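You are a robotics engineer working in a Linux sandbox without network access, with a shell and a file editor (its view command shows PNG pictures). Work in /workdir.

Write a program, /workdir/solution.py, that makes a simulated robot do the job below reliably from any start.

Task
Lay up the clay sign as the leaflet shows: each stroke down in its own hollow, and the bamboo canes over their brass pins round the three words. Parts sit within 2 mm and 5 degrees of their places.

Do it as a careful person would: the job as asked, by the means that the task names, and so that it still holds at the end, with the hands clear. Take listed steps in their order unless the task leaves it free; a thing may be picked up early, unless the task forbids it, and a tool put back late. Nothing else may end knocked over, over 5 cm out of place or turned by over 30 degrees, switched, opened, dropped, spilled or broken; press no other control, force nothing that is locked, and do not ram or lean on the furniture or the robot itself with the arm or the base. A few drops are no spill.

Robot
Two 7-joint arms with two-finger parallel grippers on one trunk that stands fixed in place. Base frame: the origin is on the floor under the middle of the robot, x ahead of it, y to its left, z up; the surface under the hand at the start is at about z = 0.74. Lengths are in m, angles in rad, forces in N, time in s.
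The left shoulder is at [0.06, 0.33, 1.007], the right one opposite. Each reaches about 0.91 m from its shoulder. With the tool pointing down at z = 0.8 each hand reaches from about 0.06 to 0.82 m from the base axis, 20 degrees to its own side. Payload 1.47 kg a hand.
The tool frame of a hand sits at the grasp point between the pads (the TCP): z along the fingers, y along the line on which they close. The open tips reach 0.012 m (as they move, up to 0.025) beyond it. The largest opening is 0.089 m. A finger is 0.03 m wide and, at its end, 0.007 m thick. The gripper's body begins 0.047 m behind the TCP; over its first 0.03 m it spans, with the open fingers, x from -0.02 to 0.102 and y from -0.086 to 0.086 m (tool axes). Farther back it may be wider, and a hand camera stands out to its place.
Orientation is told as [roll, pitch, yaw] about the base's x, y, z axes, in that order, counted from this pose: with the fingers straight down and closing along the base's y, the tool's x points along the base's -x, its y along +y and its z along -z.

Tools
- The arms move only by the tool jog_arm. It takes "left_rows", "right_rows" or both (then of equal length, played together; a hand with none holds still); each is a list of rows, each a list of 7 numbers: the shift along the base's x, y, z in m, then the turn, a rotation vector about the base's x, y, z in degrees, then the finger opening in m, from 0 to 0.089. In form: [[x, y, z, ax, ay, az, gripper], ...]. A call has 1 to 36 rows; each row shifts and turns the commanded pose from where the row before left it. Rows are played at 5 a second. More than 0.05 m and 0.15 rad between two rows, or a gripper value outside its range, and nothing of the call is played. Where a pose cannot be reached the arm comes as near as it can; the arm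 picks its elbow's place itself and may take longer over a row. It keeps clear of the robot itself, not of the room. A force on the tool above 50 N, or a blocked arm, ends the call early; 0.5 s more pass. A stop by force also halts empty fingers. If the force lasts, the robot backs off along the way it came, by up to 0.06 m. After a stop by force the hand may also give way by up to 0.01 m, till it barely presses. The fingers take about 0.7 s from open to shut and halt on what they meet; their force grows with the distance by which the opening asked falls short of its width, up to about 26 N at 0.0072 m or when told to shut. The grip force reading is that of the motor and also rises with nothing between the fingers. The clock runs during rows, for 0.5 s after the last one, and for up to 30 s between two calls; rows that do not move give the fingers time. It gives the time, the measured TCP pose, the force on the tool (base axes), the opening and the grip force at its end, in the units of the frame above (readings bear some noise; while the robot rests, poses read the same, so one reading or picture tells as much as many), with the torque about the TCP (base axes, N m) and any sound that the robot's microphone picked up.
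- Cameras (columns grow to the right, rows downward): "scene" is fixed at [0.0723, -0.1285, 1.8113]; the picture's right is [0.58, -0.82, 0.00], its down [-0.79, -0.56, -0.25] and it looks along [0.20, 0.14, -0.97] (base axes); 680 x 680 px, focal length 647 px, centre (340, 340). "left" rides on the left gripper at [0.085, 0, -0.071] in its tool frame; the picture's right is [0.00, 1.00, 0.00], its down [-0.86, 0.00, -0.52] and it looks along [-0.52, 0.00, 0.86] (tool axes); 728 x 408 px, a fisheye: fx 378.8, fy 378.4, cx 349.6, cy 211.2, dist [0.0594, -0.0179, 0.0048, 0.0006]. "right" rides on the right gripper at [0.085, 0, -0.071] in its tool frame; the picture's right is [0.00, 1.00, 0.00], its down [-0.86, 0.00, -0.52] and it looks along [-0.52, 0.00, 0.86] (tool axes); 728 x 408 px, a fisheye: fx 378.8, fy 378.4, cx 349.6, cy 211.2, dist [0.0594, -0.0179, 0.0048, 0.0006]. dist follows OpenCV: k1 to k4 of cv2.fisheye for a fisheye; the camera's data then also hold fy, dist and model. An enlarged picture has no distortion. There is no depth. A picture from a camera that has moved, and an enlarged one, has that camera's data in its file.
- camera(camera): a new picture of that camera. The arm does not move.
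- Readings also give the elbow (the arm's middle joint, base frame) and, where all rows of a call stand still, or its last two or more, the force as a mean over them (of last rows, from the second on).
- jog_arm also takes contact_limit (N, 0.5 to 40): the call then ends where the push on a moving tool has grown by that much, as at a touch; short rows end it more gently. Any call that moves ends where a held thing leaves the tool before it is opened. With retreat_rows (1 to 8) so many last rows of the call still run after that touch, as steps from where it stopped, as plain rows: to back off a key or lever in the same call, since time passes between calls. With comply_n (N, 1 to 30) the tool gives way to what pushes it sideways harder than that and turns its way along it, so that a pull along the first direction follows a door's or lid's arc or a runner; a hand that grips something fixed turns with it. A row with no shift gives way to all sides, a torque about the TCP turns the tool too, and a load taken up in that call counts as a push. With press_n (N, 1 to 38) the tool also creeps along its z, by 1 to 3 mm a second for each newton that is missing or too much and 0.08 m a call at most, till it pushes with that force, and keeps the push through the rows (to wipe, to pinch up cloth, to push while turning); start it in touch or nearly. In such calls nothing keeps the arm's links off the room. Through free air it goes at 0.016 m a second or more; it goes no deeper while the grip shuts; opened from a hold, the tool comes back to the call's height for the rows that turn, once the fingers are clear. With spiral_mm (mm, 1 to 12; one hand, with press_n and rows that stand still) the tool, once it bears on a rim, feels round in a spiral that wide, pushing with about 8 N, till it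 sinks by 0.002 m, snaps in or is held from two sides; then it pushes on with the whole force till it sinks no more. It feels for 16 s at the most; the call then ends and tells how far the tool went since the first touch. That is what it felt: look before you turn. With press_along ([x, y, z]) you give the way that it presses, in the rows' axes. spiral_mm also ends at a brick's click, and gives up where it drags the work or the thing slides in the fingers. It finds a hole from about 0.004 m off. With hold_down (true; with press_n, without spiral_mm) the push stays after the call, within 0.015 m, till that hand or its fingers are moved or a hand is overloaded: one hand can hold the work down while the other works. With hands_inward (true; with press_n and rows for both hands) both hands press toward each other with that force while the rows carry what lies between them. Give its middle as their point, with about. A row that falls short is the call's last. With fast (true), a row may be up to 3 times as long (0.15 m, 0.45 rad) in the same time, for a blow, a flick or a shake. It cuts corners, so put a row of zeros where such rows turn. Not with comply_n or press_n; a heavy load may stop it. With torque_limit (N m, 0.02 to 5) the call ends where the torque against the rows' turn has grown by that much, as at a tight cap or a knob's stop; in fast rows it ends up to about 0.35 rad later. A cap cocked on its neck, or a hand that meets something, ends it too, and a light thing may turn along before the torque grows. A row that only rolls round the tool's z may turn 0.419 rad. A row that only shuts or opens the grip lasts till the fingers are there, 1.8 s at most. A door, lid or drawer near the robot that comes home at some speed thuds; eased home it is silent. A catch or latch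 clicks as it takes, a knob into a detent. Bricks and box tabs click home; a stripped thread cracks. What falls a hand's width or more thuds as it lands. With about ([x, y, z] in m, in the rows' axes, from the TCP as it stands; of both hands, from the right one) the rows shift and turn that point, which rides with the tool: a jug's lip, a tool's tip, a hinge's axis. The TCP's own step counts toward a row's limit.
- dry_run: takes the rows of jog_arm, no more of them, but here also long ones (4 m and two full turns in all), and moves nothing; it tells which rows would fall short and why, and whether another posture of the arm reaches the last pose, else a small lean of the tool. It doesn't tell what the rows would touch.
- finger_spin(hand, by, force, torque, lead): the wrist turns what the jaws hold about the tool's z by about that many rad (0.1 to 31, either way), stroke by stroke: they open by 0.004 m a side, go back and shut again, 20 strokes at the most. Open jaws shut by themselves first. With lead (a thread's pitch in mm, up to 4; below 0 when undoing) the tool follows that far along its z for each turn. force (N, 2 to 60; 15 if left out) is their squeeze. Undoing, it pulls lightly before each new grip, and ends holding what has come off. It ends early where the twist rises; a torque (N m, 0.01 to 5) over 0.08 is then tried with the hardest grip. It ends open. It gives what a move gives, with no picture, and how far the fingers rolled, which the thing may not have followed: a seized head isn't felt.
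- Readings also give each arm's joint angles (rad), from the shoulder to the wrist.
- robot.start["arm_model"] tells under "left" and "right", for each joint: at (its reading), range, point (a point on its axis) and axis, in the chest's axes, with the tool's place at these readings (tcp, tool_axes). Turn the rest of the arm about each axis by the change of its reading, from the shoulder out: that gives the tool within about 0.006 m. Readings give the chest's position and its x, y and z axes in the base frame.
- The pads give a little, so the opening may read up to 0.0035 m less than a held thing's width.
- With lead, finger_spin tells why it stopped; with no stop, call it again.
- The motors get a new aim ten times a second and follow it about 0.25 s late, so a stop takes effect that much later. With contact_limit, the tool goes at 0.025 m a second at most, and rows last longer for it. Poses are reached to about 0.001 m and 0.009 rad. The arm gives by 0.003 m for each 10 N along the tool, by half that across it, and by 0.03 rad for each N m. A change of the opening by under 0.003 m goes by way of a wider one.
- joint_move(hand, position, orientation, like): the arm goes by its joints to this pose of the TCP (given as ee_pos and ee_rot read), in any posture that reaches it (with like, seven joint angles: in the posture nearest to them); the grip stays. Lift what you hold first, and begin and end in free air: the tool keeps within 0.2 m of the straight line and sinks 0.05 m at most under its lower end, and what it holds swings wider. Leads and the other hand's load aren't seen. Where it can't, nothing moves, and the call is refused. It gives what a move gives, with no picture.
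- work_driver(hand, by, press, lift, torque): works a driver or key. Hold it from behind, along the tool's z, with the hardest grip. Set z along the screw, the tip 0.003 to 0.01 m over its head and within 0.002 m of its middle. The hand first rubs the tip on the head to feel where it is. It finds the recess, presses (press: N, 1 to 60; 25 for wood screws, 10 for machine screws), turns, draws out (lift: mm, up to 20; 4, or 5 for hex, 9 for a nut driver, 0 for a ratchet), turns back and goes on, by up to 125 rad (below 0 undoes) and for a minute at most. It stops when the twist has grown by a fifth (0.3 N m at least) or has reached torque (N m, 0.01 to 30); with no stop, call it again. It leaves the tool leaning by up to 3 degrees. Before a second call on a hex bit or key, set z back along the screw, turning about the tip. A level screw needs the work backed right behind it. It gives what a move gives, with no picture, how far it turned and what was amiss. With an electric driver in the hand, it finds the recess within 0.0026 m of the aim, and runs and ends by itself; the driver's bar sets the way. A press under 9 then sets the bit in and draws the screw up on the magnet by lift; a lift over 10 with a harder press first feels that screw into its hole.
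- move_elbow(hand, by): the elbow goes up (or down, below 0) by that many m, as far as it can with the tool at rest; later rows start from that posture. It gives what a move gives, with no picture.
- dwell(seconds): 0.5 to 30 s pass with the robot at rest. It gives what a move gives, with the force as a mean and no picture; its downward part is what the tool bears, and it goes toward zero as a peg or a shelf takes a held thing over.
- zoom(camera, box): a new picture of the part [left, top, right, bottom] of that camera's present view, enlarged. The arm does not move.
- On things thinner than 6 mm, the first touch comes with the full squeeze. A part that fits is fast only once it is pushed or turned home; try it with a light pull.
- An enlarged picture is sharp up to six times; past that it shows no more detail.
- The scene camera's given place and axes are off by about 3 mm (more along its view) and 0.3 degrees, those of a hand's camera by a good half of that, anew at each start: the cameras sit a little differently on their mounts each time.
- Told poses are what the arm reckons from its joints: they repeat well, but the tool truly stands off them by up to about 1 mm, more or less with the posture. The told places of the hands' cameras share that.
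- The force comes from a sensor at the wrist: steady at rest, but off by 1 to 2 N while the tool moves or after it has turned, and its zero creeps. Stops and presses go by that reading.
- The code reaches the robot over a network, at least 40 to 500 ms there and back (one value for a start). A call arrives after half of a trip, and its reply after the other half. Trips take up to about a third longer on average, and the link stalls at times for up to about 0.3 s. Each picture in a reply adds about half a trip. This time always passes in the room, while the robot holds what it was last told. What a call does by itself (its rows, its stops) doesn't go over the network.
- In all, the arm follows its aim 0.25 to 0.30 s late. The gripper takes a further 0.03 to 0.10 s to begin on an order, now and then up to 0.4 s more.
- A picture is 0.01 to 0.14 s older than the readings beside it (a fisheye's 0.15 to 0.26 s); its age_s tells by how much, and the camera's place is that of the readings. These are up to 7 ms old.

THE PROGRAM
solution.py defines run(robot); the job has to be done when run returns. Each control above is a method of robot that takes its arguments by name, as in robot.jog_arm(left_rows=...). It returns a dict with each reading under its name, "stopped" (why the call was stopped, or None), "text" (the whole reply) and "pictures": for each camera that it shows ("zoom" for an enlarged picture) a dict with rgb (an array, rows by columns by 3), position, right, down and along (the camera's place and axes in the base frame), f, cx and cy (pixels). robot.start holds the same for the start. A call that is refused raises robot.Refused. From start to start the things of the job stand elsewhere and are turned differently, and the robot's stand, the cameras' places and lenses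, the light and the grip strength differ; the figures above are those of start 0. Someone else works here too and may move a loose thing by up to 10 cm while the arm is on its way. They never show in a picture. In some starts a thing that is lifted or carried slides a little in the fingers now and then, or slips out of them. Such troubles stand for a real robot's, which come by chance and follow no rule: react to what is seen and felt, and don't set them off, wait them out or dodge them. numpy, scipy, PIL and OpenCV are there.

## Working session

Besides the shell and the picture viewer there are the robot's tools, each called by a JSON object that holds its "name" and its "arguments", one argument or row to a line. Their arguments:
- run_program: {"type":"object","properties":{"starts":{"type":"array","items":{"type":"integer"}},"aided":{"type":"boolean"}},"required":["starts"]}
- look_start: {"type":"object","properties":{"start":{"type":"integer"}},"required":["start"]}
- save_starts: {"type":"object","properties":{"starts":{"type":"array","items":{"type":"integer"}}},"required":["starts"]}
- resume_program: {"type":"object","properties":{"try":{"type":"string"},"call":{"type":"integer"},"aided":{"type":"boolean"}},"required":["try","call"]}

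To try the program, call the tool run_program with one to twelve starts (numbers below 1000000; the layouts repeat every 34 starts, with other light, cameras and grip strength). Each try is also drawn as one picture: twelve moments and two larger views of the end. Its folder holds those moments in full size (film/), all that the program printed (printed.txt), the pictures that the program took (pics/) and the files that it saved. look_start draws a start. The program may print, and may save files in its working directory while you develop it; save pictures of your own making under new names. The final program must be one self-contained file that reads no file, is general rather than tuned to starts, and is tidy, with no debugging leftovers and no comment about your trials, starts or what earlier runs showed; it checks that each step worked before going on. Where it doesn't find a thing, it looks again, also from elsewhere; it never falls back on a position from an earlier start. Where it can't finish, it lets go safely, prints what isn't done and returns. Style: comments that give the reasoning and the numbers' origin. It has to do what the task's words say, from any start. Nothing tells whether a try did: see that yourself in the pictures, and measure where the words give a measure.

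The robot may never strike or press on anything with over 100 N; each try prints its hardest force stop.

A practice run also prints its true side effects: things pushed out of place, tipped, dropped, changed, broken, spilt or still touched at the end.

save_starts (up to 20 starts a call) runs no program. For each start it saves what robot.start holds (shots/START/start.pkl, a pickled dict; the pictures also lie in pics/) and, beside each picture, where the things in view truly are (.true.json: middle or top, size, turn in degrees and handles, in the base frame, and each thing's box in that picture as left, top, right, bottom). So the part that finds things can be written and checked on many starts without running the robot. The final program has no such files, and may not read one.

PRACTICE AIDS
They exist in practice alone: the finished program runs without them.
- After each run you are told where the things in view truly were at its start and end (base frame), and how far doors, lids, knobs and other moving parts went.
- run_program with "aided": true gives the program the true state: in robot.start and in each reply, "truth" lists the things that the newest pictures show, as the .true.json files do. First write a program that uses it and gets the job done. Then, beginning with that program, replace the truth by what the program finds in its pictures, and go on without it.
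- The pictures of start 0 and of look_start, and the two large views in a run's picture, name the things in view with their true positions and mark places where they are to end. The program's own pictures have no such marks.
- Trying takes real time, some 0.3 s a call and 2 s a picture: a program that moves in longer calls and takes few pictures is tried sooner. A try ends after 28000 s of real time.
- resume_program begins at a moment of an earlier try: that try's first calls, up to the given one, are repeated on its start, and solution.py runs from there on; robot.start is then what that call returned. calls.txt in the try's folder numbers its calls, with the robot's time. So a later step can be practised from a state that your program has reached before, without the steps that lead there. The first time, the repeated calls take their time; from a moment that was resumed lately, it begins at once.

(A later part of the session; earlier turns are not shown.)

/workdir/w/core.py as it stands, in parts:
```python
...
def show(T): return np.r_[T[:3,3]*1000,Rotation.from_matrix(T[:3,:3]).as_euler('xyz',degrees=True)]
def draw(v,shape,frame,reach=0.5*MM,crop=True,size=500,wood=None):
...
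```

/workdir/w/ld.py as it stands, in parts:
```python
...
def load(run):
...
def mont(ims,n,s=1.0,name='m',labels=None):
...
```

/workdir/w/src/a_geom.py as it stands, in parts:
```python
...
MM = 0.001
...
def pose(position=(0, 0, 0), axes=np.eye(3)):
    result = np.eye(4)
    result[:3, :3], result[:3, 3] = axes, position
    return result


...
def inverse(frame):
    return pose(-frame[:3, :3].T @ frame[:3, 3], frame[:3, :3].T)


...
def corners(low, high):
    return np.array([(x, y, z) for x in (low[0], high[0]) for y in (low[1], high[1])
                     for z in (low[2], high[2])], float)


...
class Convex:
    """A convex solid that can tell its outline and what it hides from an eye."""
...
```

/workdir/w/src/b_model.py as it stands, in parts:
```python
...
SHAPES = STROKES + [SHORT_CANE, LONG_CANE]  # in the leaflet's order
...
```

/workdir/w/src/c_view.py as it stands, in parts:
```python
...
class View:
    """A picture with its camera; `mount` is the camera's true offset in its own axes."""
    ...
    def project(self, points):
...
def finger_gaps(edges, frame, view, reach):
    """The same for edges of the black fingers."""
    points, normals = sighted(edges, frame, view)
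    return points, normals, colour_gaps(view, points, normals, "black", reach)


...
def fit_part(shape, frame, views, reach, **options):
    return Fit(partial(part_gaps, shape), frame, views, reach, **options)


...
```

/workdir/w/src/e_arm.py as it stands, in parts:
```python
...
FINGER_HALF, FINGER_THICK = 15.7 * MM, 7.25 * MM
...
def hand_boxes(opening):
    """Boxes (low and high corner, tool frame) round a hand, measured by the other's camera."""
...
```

{"name": "run_program", "arguments": {
  "starts": [15],
  "aided": true
}}

```text
start 15: the program ran to its end; ended at 196 s after 122 calls; force stops 2, the hardest at 50 N; side effects: stroke green long straight is still touched; picture: runs/008_start15/film.png
truly, at the start (base frame, m): three-square sign middle [0.475, 0.11, 0.756], turned -90.0 degrees; long straight green stroke middle [0.405, 0.42, 0.753], turned 170.0 degrees; angled green stroke middle [0.347, 0.364, 0.753], turned 105.0 degrees; short straight green stroke middle [0.473, 0.404, 0.753], turned 88.0 degrees; hooked blue stroke middle [0.391, -0.228, 0.754], turned -19.0 degrees; angled blue stroke middle [0.279, 0.487, 0.753], turned -141.0 degrees; short blue stroke middle [0.242, -0.105, 0.754], turned -79.0 degrees; curved blue stroke middle [0.614, 0.391, 0.747], turned 52.0 degrees; drop red stroke middle [0.273, -0.18, 0.754], turned -143.0 degrees; short red stroke middle [0.249, 0.355, 0.753], turned -143.0 degrees; long curved red stroke middle [0.459, -0.231, 0.754], turned 178.0 degrees; curved red stroke middle [0.423, -0.131, 0.754], turned 57.0 degrees; short bamboo cane middle [0.36, 0.255, 0.753], turned -90.0 degrees; short bamboo cane middle [0.36, 0.11, 0.753], turned -90.0 degrees; short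 bamboo cane middle [0.36, -0.035, 0.754], turned -90.0 degrees; short bamboo cane middle [0.264, -0.287, 0.754], turned -139.0 degrees
truly, at the end (base frame, m): three-square sign middle [0.478, 0.109, 0.756], turned -90.0 degrees; long straight green stroke middle [0.321, 0.426, 0.964], turned -159.0 degrees; angled green stroke middle [0.466, 0.243, 0.76], turned -90.0 degrees; short straight green stroke middle [0.476, 0.403, 0.753], turned 88.0 degrees; hooked blue stroke middle [0.397, -0.228, 0.753], turned -19.0 degrees; angled blue stroke middle [0.282, 0.486, 0.753], turned -141.0 degrees; short blue stroke middle [0.245, -0.106, 0.753], turned -79.0 degrees; curved blue stroke middle [0.614, 0.391, 0.747], turned 52.0 degrees; drop red stroke middle [0.277, -0.18, 0.753], turned -142.0 degrees; long curved red stroke middle [0.465, -0.231, 0.753], turned 178.0 degrees; curved red stroke middle [0.427, -0.13, 0.753], turned 56.0 degrees; short bamboo cane middle [0.363, 0.254, 0.753], turned -90.0 degrees; short bamboo cane middle [0.363, 0.109, 0.753], turned -90.0 degrees; short bamboo cane middle [0.363, -0.036, 0.753], turned -90.0 degrees; short bamboo cane middle [0.27, -0.286, 0.753], turned -139.0 degrees; long bamboo cane middle [0.316, 0.113, 0.753], turned -90.0 degrees
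ft hand): the force on the tool changed by as much [-0.5, 0.1, 0.6]
151 ===== long green stroke try 1
158 inspect [0.97, 0.6, 0.96, 0.59] sw-0.07 long green stroke [409.9 363.8 753.3  -0.1  -0.   89.7] err [-1.1 -0.2  0.3] tilt 0 #56
158 plan left w10.9 c0.27 spin186 [ 0.   3.5 23.2  0.   0.  90. ]
163 at grip [ 0.3  0.3  0.1 -0.5 -0.1  0. ]
164 closed 10.8 of 10.9 [0.0, 0.1, 0.0]
171 sight s0.99/142 p0.78/76 sw0.07 moved [ 0.8  0.5 -2.6 -0.3 -8.9 -0.1] off [-0.3 -1.8  9.2  8.7  0.4 -0.3] #58
174 sight s0.99/133 p0.77/91 sw0.05 moved [  1.3   0.1  -3.   -0.4 -11.4   0.4] off [ 0.1 -0.9 11.1 11.7  0.1 -0.1] #59
175 sight s1.00/118 p0.69/119 sw0.06 moved [  1.4  -0.1  -2.5  -0.  -20.8   0.6] off [ 0.7  0.  15.5 20.5 -0.3 -0.7] #60
178 stopped left stopped in row 5 (left hand): the force on the tool passed its limit a [1.3, -0.2, 1.1]
178 [ 467.9  235.3  787.9 -178.5  -35.5    0.8] [470.6 235.4 773.7 179.2 -40.8   1.3]  -0.2679, 1.266]
left joints allow a turn about the tool's z of: [5.411, -1.92]
chest position: [-0.0, -0.0001, 1.007]
chest axes: [[1.0, -0.0001, 0.0001], [0.0001, 1.0, 0.0001], [-0.0001, -0.0001, 1.0]]
stops so far: 2, the hardest at 50 N
stopped in row 5 (left hand): the force on the tool passed its limit at 50 N (the readings are from after the stop); the commanded pose is now the measured one
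long green stroke: stopped in row 5 (left hand): the force on the tool passed its limit at 50 N (the readings are from after the stop); the commanded pose is now the measured one; looking again
179 set down at [408.  364.  752.2   0.   -0.   91.1]
188 [400.7 341.9 806.3 145.4 -22.4  65.3] [393.2 363.6 804.1 179.5 -40.8   2.1] 
right_moment: [0.04, 0.1, -0.03]
right_gripper_width: 0.0101
right_grip_force: 0.0
right_joint angles: [-0.419, -0.691, 0.044, 2.576, 0.026, 1.257, -1.599]
right_elbow: [-0.073, -0.2679, 1.266]
left joints allow a turn about the tool's z of: [0.698, -5.236]
chest position: [0.0001, -0.0001, 1.007]
chest axes: [[1.0, 0.0, 0.0], [0.0, 1.0, 0.0], [0.0, 0.0, 1.0]]
stops so far: 2, the hardest at 50 N
Stopped: the left arm fell short
188 real 190 cpu 15 pictures 60 [array([ 3. ,  0.2, -3.1,  2.8, -3.1,  0.2, -2.2]), array([-0.4, -0.7,  0. ,  2.6,  0. ,  1.3, -1.6])]
Not in place: long green stroke, short green stroke, angled blue stroke, hooked blue stroke, curved blue stroke, short blue stroke, long red stroke, curved red stroke, short red stroke, drop red stroke, short cane, short cane, short cane, short cane, long cane, long cane
```

```bash
cd /workdir; grep -v '^[a-z]*_\|^chest\|^left joints\|^stops so' runs/008_start15/printed.txt | cut -c1-200 | head -50; cat > w/vk.py <<'E'
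from core import *
import sys,pickle,json,os
def kept(run):
    d=glob.glob(f'/workdir/runs/{run}*')[0]
    K=pickle.load(open(d+'/kept.pkl','rb'))
    J={}
    for f in glob.glob(d+'/pics/*.json'):
        if 'true' in f: continue
        j=json.load(open(f));J[(tuple(np.round(j['position'],4)),j['cx'],j['cy'],j.get('age_s'))]=f[:-4]+'png'
    def view(m):
        pic,mount,wood,tool,width,n=m
        f=J[(tuple(np.round(pic['position'],4)),pic['cx'],pic['cy'],pic['age_s'])]
        v=View(dict(pic,rgb=cv2.imread(f)[:,:,::-1]),mount,wood);v.screens=[(tool,Convex(corners(*b))) for b in hand_boxes(width)[:-2]];v.tool=tool;v.n=n;v.width=width
        return v
    for k in K:
        k['shape']=[s for s in SHAPES if s.name==k['shape']][0];k['n']=k['views'][-1][5];k['get']=lambda k=k:[view(m) for m in k['views']]
    return K
if __name__=='__main__':
    # vk.py run ncols size  n|tag ...
    K=kept(sys.argv[1]);ims=[];lab=[]
    for k in K:
        if str(k['n']) in sys.argv[4:] or k['tag'] in sys.argv[4:]:
            for v in k['get']():
                ims.append(draw(v,k['shape'],k['pose'],size=int(sys.argv[3]),crop='full' not in sys.argv));lab.append(f"{v.n} {k['tag']} {k['agreement']:.2f}")
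    mont(ims,int(sys.argv[2]),labels=lab)
E
cd w; python vk.py 008 5 360 sight seated
```

```text
2 mount left [1.4 2.5 1.2] 0.8461538461538461 5.668660000116956 0.016576895255535056 0.0396
4 mount right [0.1 0.3 2.3] 0.8269230769230769 6.2806227662755765 0.018157973944295885 0.04
16 leaflet [ 0.1 -0.3  0.3]
16 doubt green [352.5 364.7 751.1] (1.74, 'angled green stroke', 0.89, 0) (1.43, 'angled green stroke', 0.72, 178) #7
16 doubt green [300.8 695.4 751.1] (0.59, 'short green stroke', 0.14, 93) #9
16 found short blue stroke [ 237.  -112.7  749.4   76.    36.5  -40.2] err [-5.2 -7.5 -4.5] tilt 0 #10
16 doubt blue [300.8 747.2 751.1] (1.24, 'short blue stroke', 0.45, 90) (1.24, 'short blue stroke', 0.44, 86) #12
16 doubt red [357.  747.9 751.1] (1.31, 'drop red stroke', 0.45, 16) (1.3, 'drop red stroke', 0.43, 163) #15
16 doubt red [300.  753.9 751.1] (1.41, 'drop red stroke', 0.65, 111) (1.32, 'drop red stroke', 0.57, 104) #16
16 found long cane [313.3 112.9 754.7 -71.5   0.2  90. ]  #18
16 doubt bamboo [197.3 482.4 751.1] #22
16 doubt bamboo [357.8 694.7 751.1] #23
30 leaflet [ 0.1 -0.2  0.2]
30 doubt blue [611.7 391.4 749.2] (1.69, 'curved blue stroke', 0.86, 2) (1.2, 'short blue stroke', 0.52, 164) #26
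40 leaflet [ 0.1 -0.2  0.2]
40 doubt bamboo [189.3 425.3 749.9] #31
48 leaflet [ 0.1 -0.2  0.2]
59 leaflet [ 0.2 -0.2  0.1]
66 sign searched 0.0 0 None
66 leaflet [ 0.2 -0.2  0.1]
66 doubt bamboo [180.9 479.3 749.9] #36
72 sign searched 0.0 0 None
72 leaflet [ 0.2 -0.2  0.1]
72 found long cane [237.1 122.8 754.1 -70.6   0.3  90.4]  #38
72 ===== angled green stroke try 0
80 inspect [0.91, 0.16, 0.02, 0.08] sw-0.04 angled green stroke [359.4 356.1 753.3  -0.1   0.  105.4] err [ 0.1 -0.8  0.3] tilt 0 #40
80 plan left w10.7 c0.27 spin81 [  10.1   -9.2   23.2    0.     0.  -179.5]
85 at grip [-0.7 -0.3  0.  -0.2  0.1  0.2]
86 closed 10.8 of 10.7 [-0.1, 0.0, 0.0]
97 sight s0.98/122 p0.78/93 sw-0.07 moved [-1.4  0.3  0.2 -0.7  2.6 -1.1] off [-0.9 -0.6  7.7 -0.6 -2.5  0.9] #42
99 sight s1.00/120 p0.72/101 sw0.02 moved [-1.4 -0.1  1.2  0.2 -1.1  0.3] off [-0.9  0.2  4.7  0.1  1.1 -0.1] #43
101 sight s0.98/123 p0.77/94 sw0.03 moved [ 0.1 -0.   0.   0.1 -0.   0.1] off [-0.9  0.   6.8 -0.   0.1 -0.1] #44
102 sight s1.00/139 p0.76/108 sw0.06 moved [-0.1 -0.3 -0.   0.1  0.1 -0.1] off [ 0.5 -0.2  7.7  0.1  0.1 -0.1] #45
104 sight s0.99/140 p0.75/93 sw0.05 moved [-0.1  0.3  0.  -0.   0.1  0.1] off [ 0.   0.6  6.8  0.1 -0.  -0.1] #46
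107 stopped left stopped in row 8 (left hand): the force on the tool changed by as much [0.2, 0.3, 0.5]
107 insert short 0.4 [-0.3  0.2 -0.4  0.1  0.1  0.1] [0.2, 0.3, 0.5]
110 seated? angled green stroke s1.00 p0.73 [-0.5 -0.  -0.1 -0.5 -1.  -0.3]
110 ===== long green stroke try 0
116 inspect [0.95, 0.46, 0.94, 0.42] sw0.00 long green stroke [404.9 420.7 752.5  -0.2  -1.2  -9.6] err [-0.1  0.7 -0.5] tilt 0 #49
116 plan left w10.9 c0.18 spin294 [ 0.   0.  23.2  0.   0.  90. ]
121 at grip [ 0.4  0.5  0.1  0.1 -0.3  0.2]
122 closed 10.8 of 10.9 [-0.2, 0.2, 0.7]
131 sight s0.95/136 p0.68/88 sw0.05 moved [ 0.8  0.5 -2.  -1.  -4.7 -0.1] off [-0.9 -1.2  9.7  5.1  0.6  0.2] #51
133 sight s0.98/127 p0.76/74 sw0.04 moved [ 0.5 -0.1 -1.9  0.  -6.9  0.2] off [ 0.2  0.   9.6  6.9  0.1 -0.5] #52
135 sight s0.98/123 p0.71/96 sw0.11 moved [  1.4  -0.1  -2.6  -0.3 -13.4   0. ] off [-0.2 -1.4 11.6 13.3  0.3  0. ] #53
137 stopped left stopped in row 4 (left hand): the force on the tool passed its limit a [-1.9, 0.6, 4.4]
137 [473.6 236.1 787.1 179.9 -24.8   0.2] [475.4 235.6 781.3 180.  -24.6   0. ] [-0.073, -0.2679, 1.266]
stopped in row 4 (left hand): the force on the tool passed its limit at 50 N (the readings are from after the stop); the commanded pose is now the measured one
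long green stroke: stopped in row 4 (left hand): the force on the tool passed its limit at 50 N (the readings are from after the stop); the commanded pose is now the measured one; looking again
138 set down at [408.  364.  752.8  -0.    0.   90.2]
```

View /workdir/w/m.png

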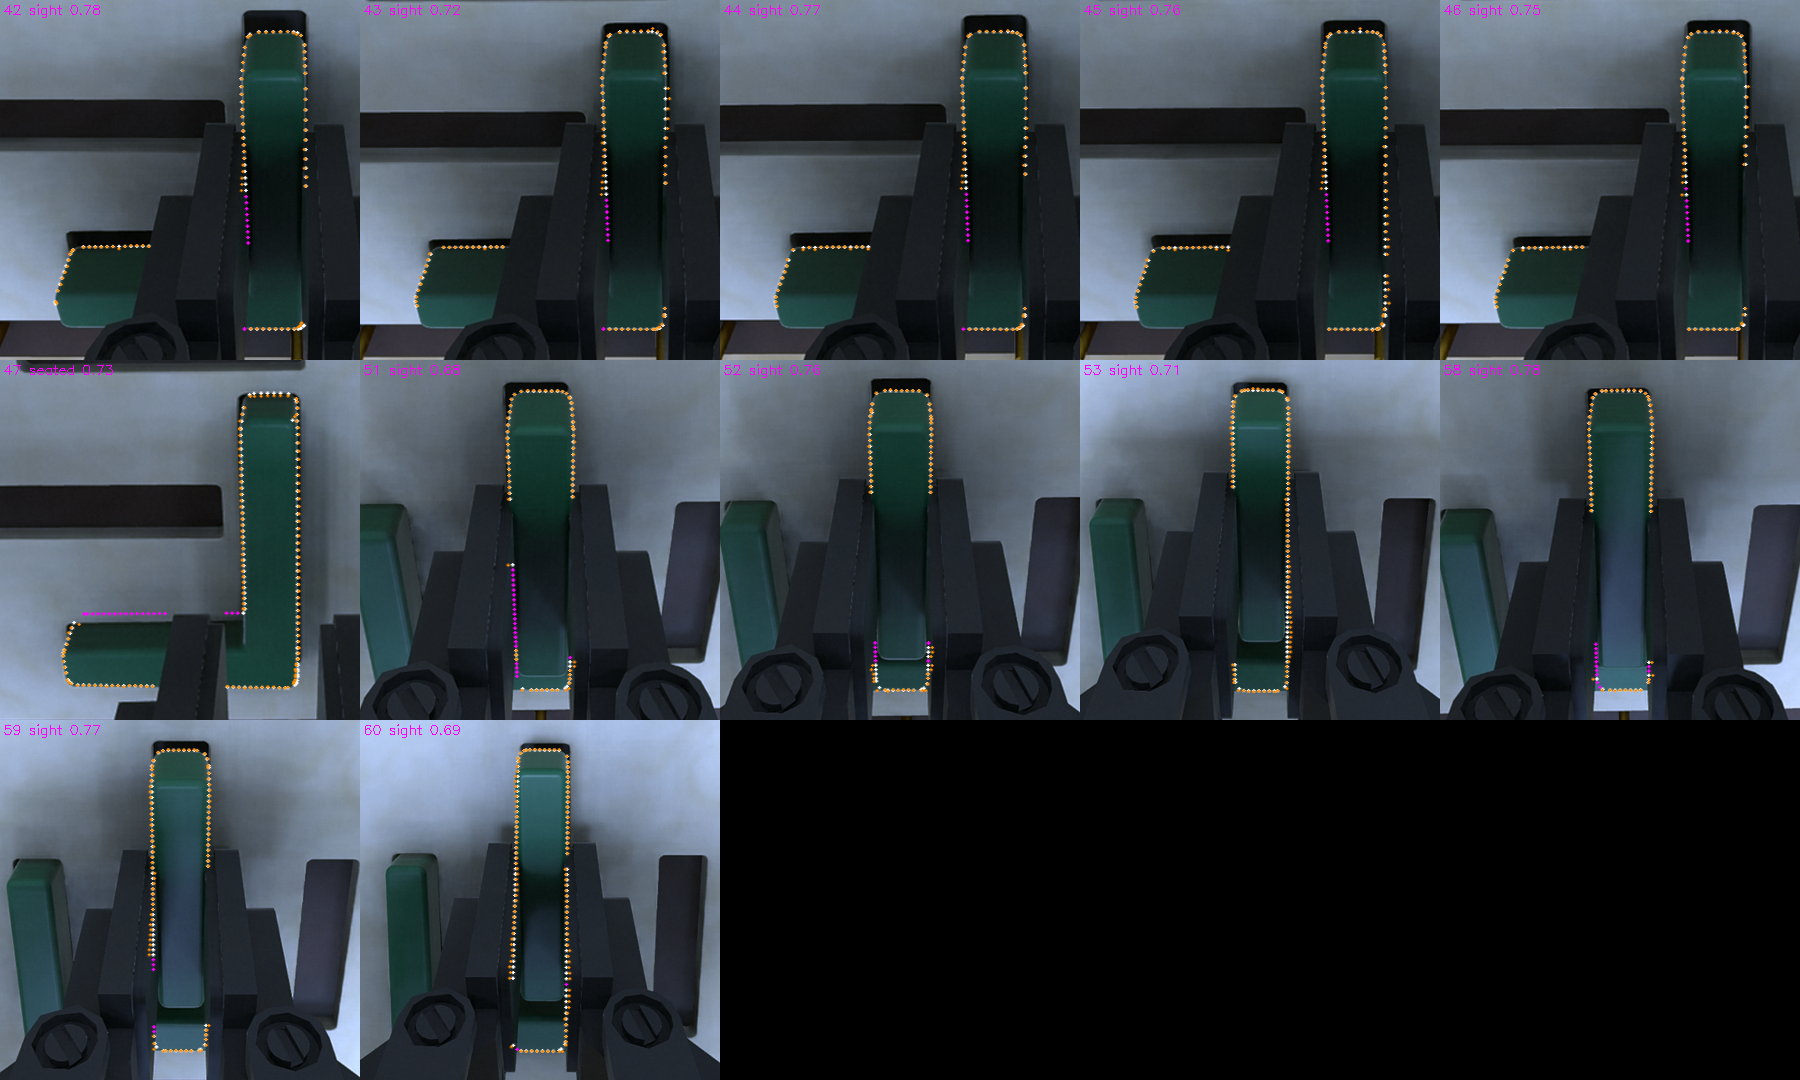

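View /workdir/runs/008_start15/film.png

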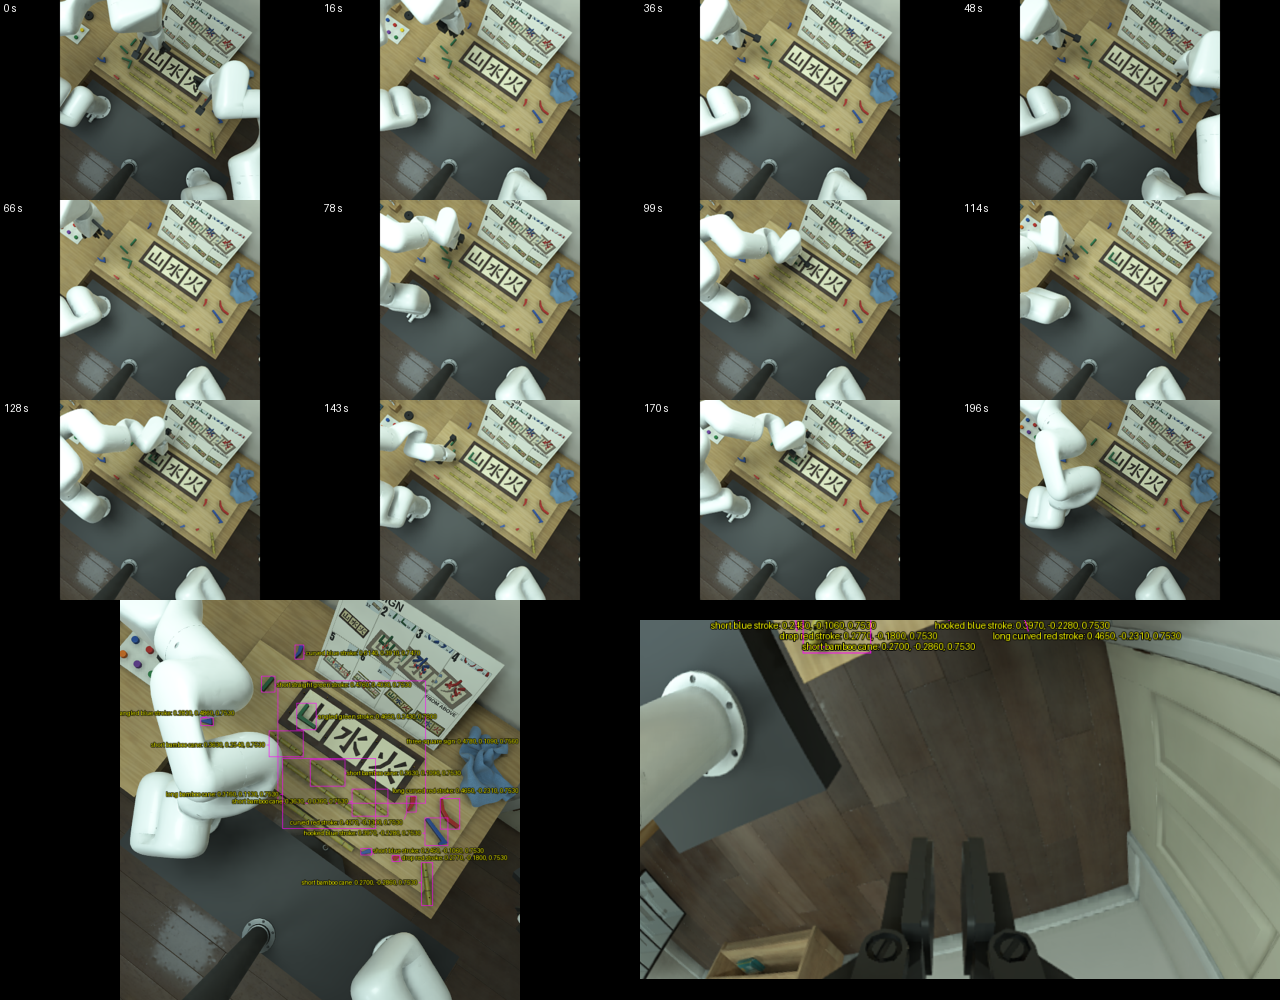

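```bash
cd /workdir/w; cat > t5.py <<'E'
from vk import *
K=kept('008')
for k in K:
    if k['tag']=='sight' and k['n']<47:
        v=k['get']()[0]
        print(k['n'],'tool',show(v.tool),'prior',show(inverse(v.tool)@k['prior']),'fit',show(inverse(v.tool)@k['pose']),'sign',show(k['sign']))
for k in K:
    if k['tag']!='sight': print(k['n'],k['tag'],show(k['pose']),k['sign'] is not None and show(k['sign']))
F=sorted(glob.glob('../runs/008*/pics/*zoom*.png'))[:2];print(F)
ims=[]
for f,mount,w in zip(F,([1.4,2.5,1.2],[.1,.3,2.3]),(.0396,.04)):
    j=json.load(open(f[:-3]+'json'));v=View(dict(j,rgb=cv2.imread(f)[:,:,::-1]),np.array(mount)*MM)
    cam=pose((0.0851,0,-0.071),np.array([(0,1,0),(-0.8561,0,-0.5169),(-0.5169,0,0.8561)]).T)
    tool=v.pose@pose(-np.array(mount)*MM)@inverse(cam)
    side=w/2+FINGER_THICK
    edges = [((15 * MM, way * side, z * MM), way * Y,Z) for way in (-1, 1) for z in range(18)]+[((15 * MM, way * (side - y * MM), 22 * MM), Z,Y) for way in (-1, 1) for y in np.linspace(1.5, 5, 8)]
    edges = [np.array(column) for column in zip(*edges)]
    P,N,G=finger_gaps(edges,tool,v,1*MM);print((G/MM).round(2))
    im=(255*(v.rgb/255)**0.6).astype(np.uint8).copy()
    for u in v.project(P): cv2.circle(im,tuple(np.int32(u)),1,(255,0,255),-1)
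    ims.append(im[150:600])
mont(ims,2)
E
python t5.py
```

```text
42 tool [443.9  243.7  791.   179.89  -0.11 -89.93] prior [  -9.36   -9.03   23.11 -179.83   -0.16    0.28] fit [-10.77  -8.78  23.34 179.46   2.46  -0.77] sign [474.83 110.2  753.17  -0.09  -0.11 -90.04]
43 tool [ 444.3   241.8   788.8  -179.71    2.23  -90.62] prior [-10.77  -8.78  23.34 179.46   2.46  -0.77] fit [-12.13  -8.9   24.5  179.63   1.34  -0.49] sign [474.98 110.53 753.48  -0.14  -0.17 -90.01]
44 tool [ 444.    242.2   791.4  -179.89    1.2   -90.5 ] prior [-12.13  -8.9   24.5  179.63   1.34  -0.49] fit [-12.01  -8.9   24.53 179.69   1.31  -0.4 ] sign [474.71 110.31 753.77  -0.14  -0.21 -90.01]
45 tool [ 443.9   240.6   792.3  -179.89    1.2   -90.5 ] prior [-12.01  -8.9   24.53 179.69   1.31  -0.4 ] fit [-12.11  -9.2   24.49 179.81   1.37  -0.45] sign [475.23 110.27 753.92  -0.18  -0.25 -89.98]
46 tool [ 444.8   241.2   791.1  -179.89    1.2   -90.5 ] prior [-12.11  -9.2   24.49 179.81   1.37  -0.45] fit [-12.18  -8.88  24.5  179.81   1.48  -0.4 ] sign [474.96 110.45 753.69  -0.2   -0.26 -90.  ]
40 inspect [359.41 356.11 753.33  -0.06   0.04 105.4 ] False
47 seated [452.97 254.21 760.02  -0.67  -1.2  -90.27] [474.77 110.32 753.67  -0.21  -0.25 -90.  ]
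49 inspect [404.91 420.72 752.53  -0.21  -1.17  -9.63] False
56 inspect [409.94 363.81 753.32  -0.14  -0.03  89.71] False
['../runs/008_start15/pics/003_zoom.png', '../runs/008_start15/pics/006_zoom.png']
[  nan   nan   nan   nan  0.05  0.03  0.04  0.06  0.03  0.02  0.02  0.03  0.01  0.01  0.02  0.01  0.    0.01   nan   nan   nan   nan -0.02 -0.02 -0.02 -0.01 -0.01 -0.02 -0.02 -0.02 -0.04 -0.02 -0.02
 -0.01 -0.   -0.    0.08  0.08  0.08  0.08  0.08  0.09  0.09  0.09  0.01  0.01  0.01  0.01  0.    0.01 -0.   -0.  ]
[  nan   nan   nan   nan   nan -0.36 -0.36 -0.37 -0.36 -0.36 -0.36 -0.36 -0.36 -0.36 -0.35 -0.37 -0.36 -0.36   nan   nan   nan   nan  0.94  0.36  0.35  0.36  0.36  0.35  0.35  0.35  0.36  0.36  0.35
  0.35  0.36  0.36  0.21  0.21  0.21  0.21  0.2   0.2   0.19  0.2   0.21  0.21  0.22  0.23  0.23  0.23  0.23  0.14]
```

View /workdir/w/m.png

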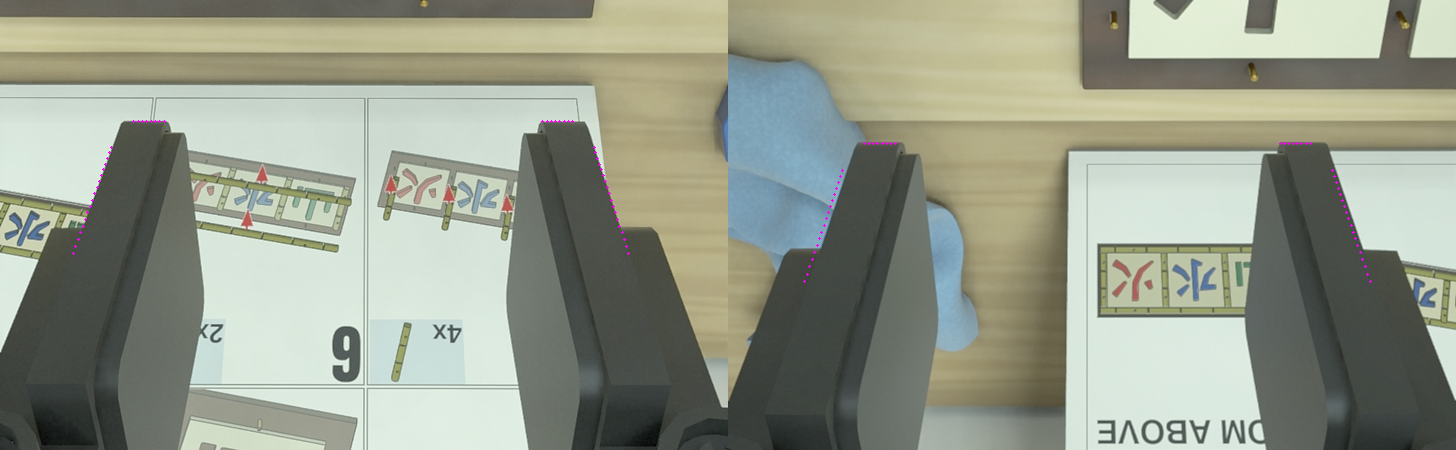

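```bash
cd /workdir/w; cat > t5.py <<'E'
from vk import *
K=kept('008');ims=[]
k0=[k for k in K if k['n']==42][0];v0=k0['get']()[0];H=inverse(v0.tool)@k0['prior']
for k in K:
    if k['tag']=='sight' and k['n']<47:
        v=k['get']()[0]
        for sp in (((3*MM,3*MM,.3*MM),(.02,.02,.15)),((3*MM,3*MM,.03*MM),(.002,.002,.15)),(.01,.1)):
            f=fit_part(k['shape'],v.tool@H,[v],3*MM,spread=sp);print(k['n'],show(inverse(v.tool)@f.pose),round(f.agreement,2),round(f.misfit,1),round(f.swell/MM,2))
            if k['n']==44: ims.append(draw(v,k['shape'],f.pose,size=640))
mont([(255*(i/255)**.6).astype(np.uint8) for i in ims],3)
E
python t5.py
```

```text
42 [-10.77  -8.78  23.34 179.46   2.46  -0.77] 0.78 7.6 -0.07
42 [  -9.53   -8.77   23.11 -179.85   -0.15   -0.99] 0.6 13.6 -0.01
42 [-12.11  -9.04  24.88 179.77   1.29  -0.45] 0.79 7.0 0.05
43 [-11.22  -8.78  23.38 179.71   2.26  -0.69] 0.66 10.4 -0.05
43 [ -10.13   -8.66   23.14 -179.9    -0.14   -0.84] 0.57 13.1 -0.03
43 [-12.39  -8.94  24.79 179.7    1.11  -0.43] 0.74 8.3 0.05
44 [-11.    -8.7   23.34 179.57   2.3   -0.63] 0.74 8.2 -0.03
44 [  -9.85   -8.5    23.12 -179.88   -0.15   -1.07] 0.63 11.5 0.03
44 [-12.49  -8.96  25.06 179.78   0.93  -0.29] 0.82 6.4 0.08
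45 [-11.12  -9.03  23.35 179.55   2.11  -0.68] 0.74 8.5 -0.04
45 [ -10.12   -8.91   23.13 -179.88   -0.15   -0.96] 0.71 10.1 -0.02
45 [-11.61  -9.11  23.9  179.72   1.82  -0.58] 0.75 7.8 0.01
46 [-11.2   -8.64  23.34 179.61   2.35  -0.7 ] 0.72 8.8 -0.03
46 [ -10.14   -8.64   23.13 -179.87   -0.13   -0.8 ] 0.64 11.3 -0.0
46 [-12.84  -9.01  25.27 179.78   0.69  -0.25] 0.75 8.2 0.07
```

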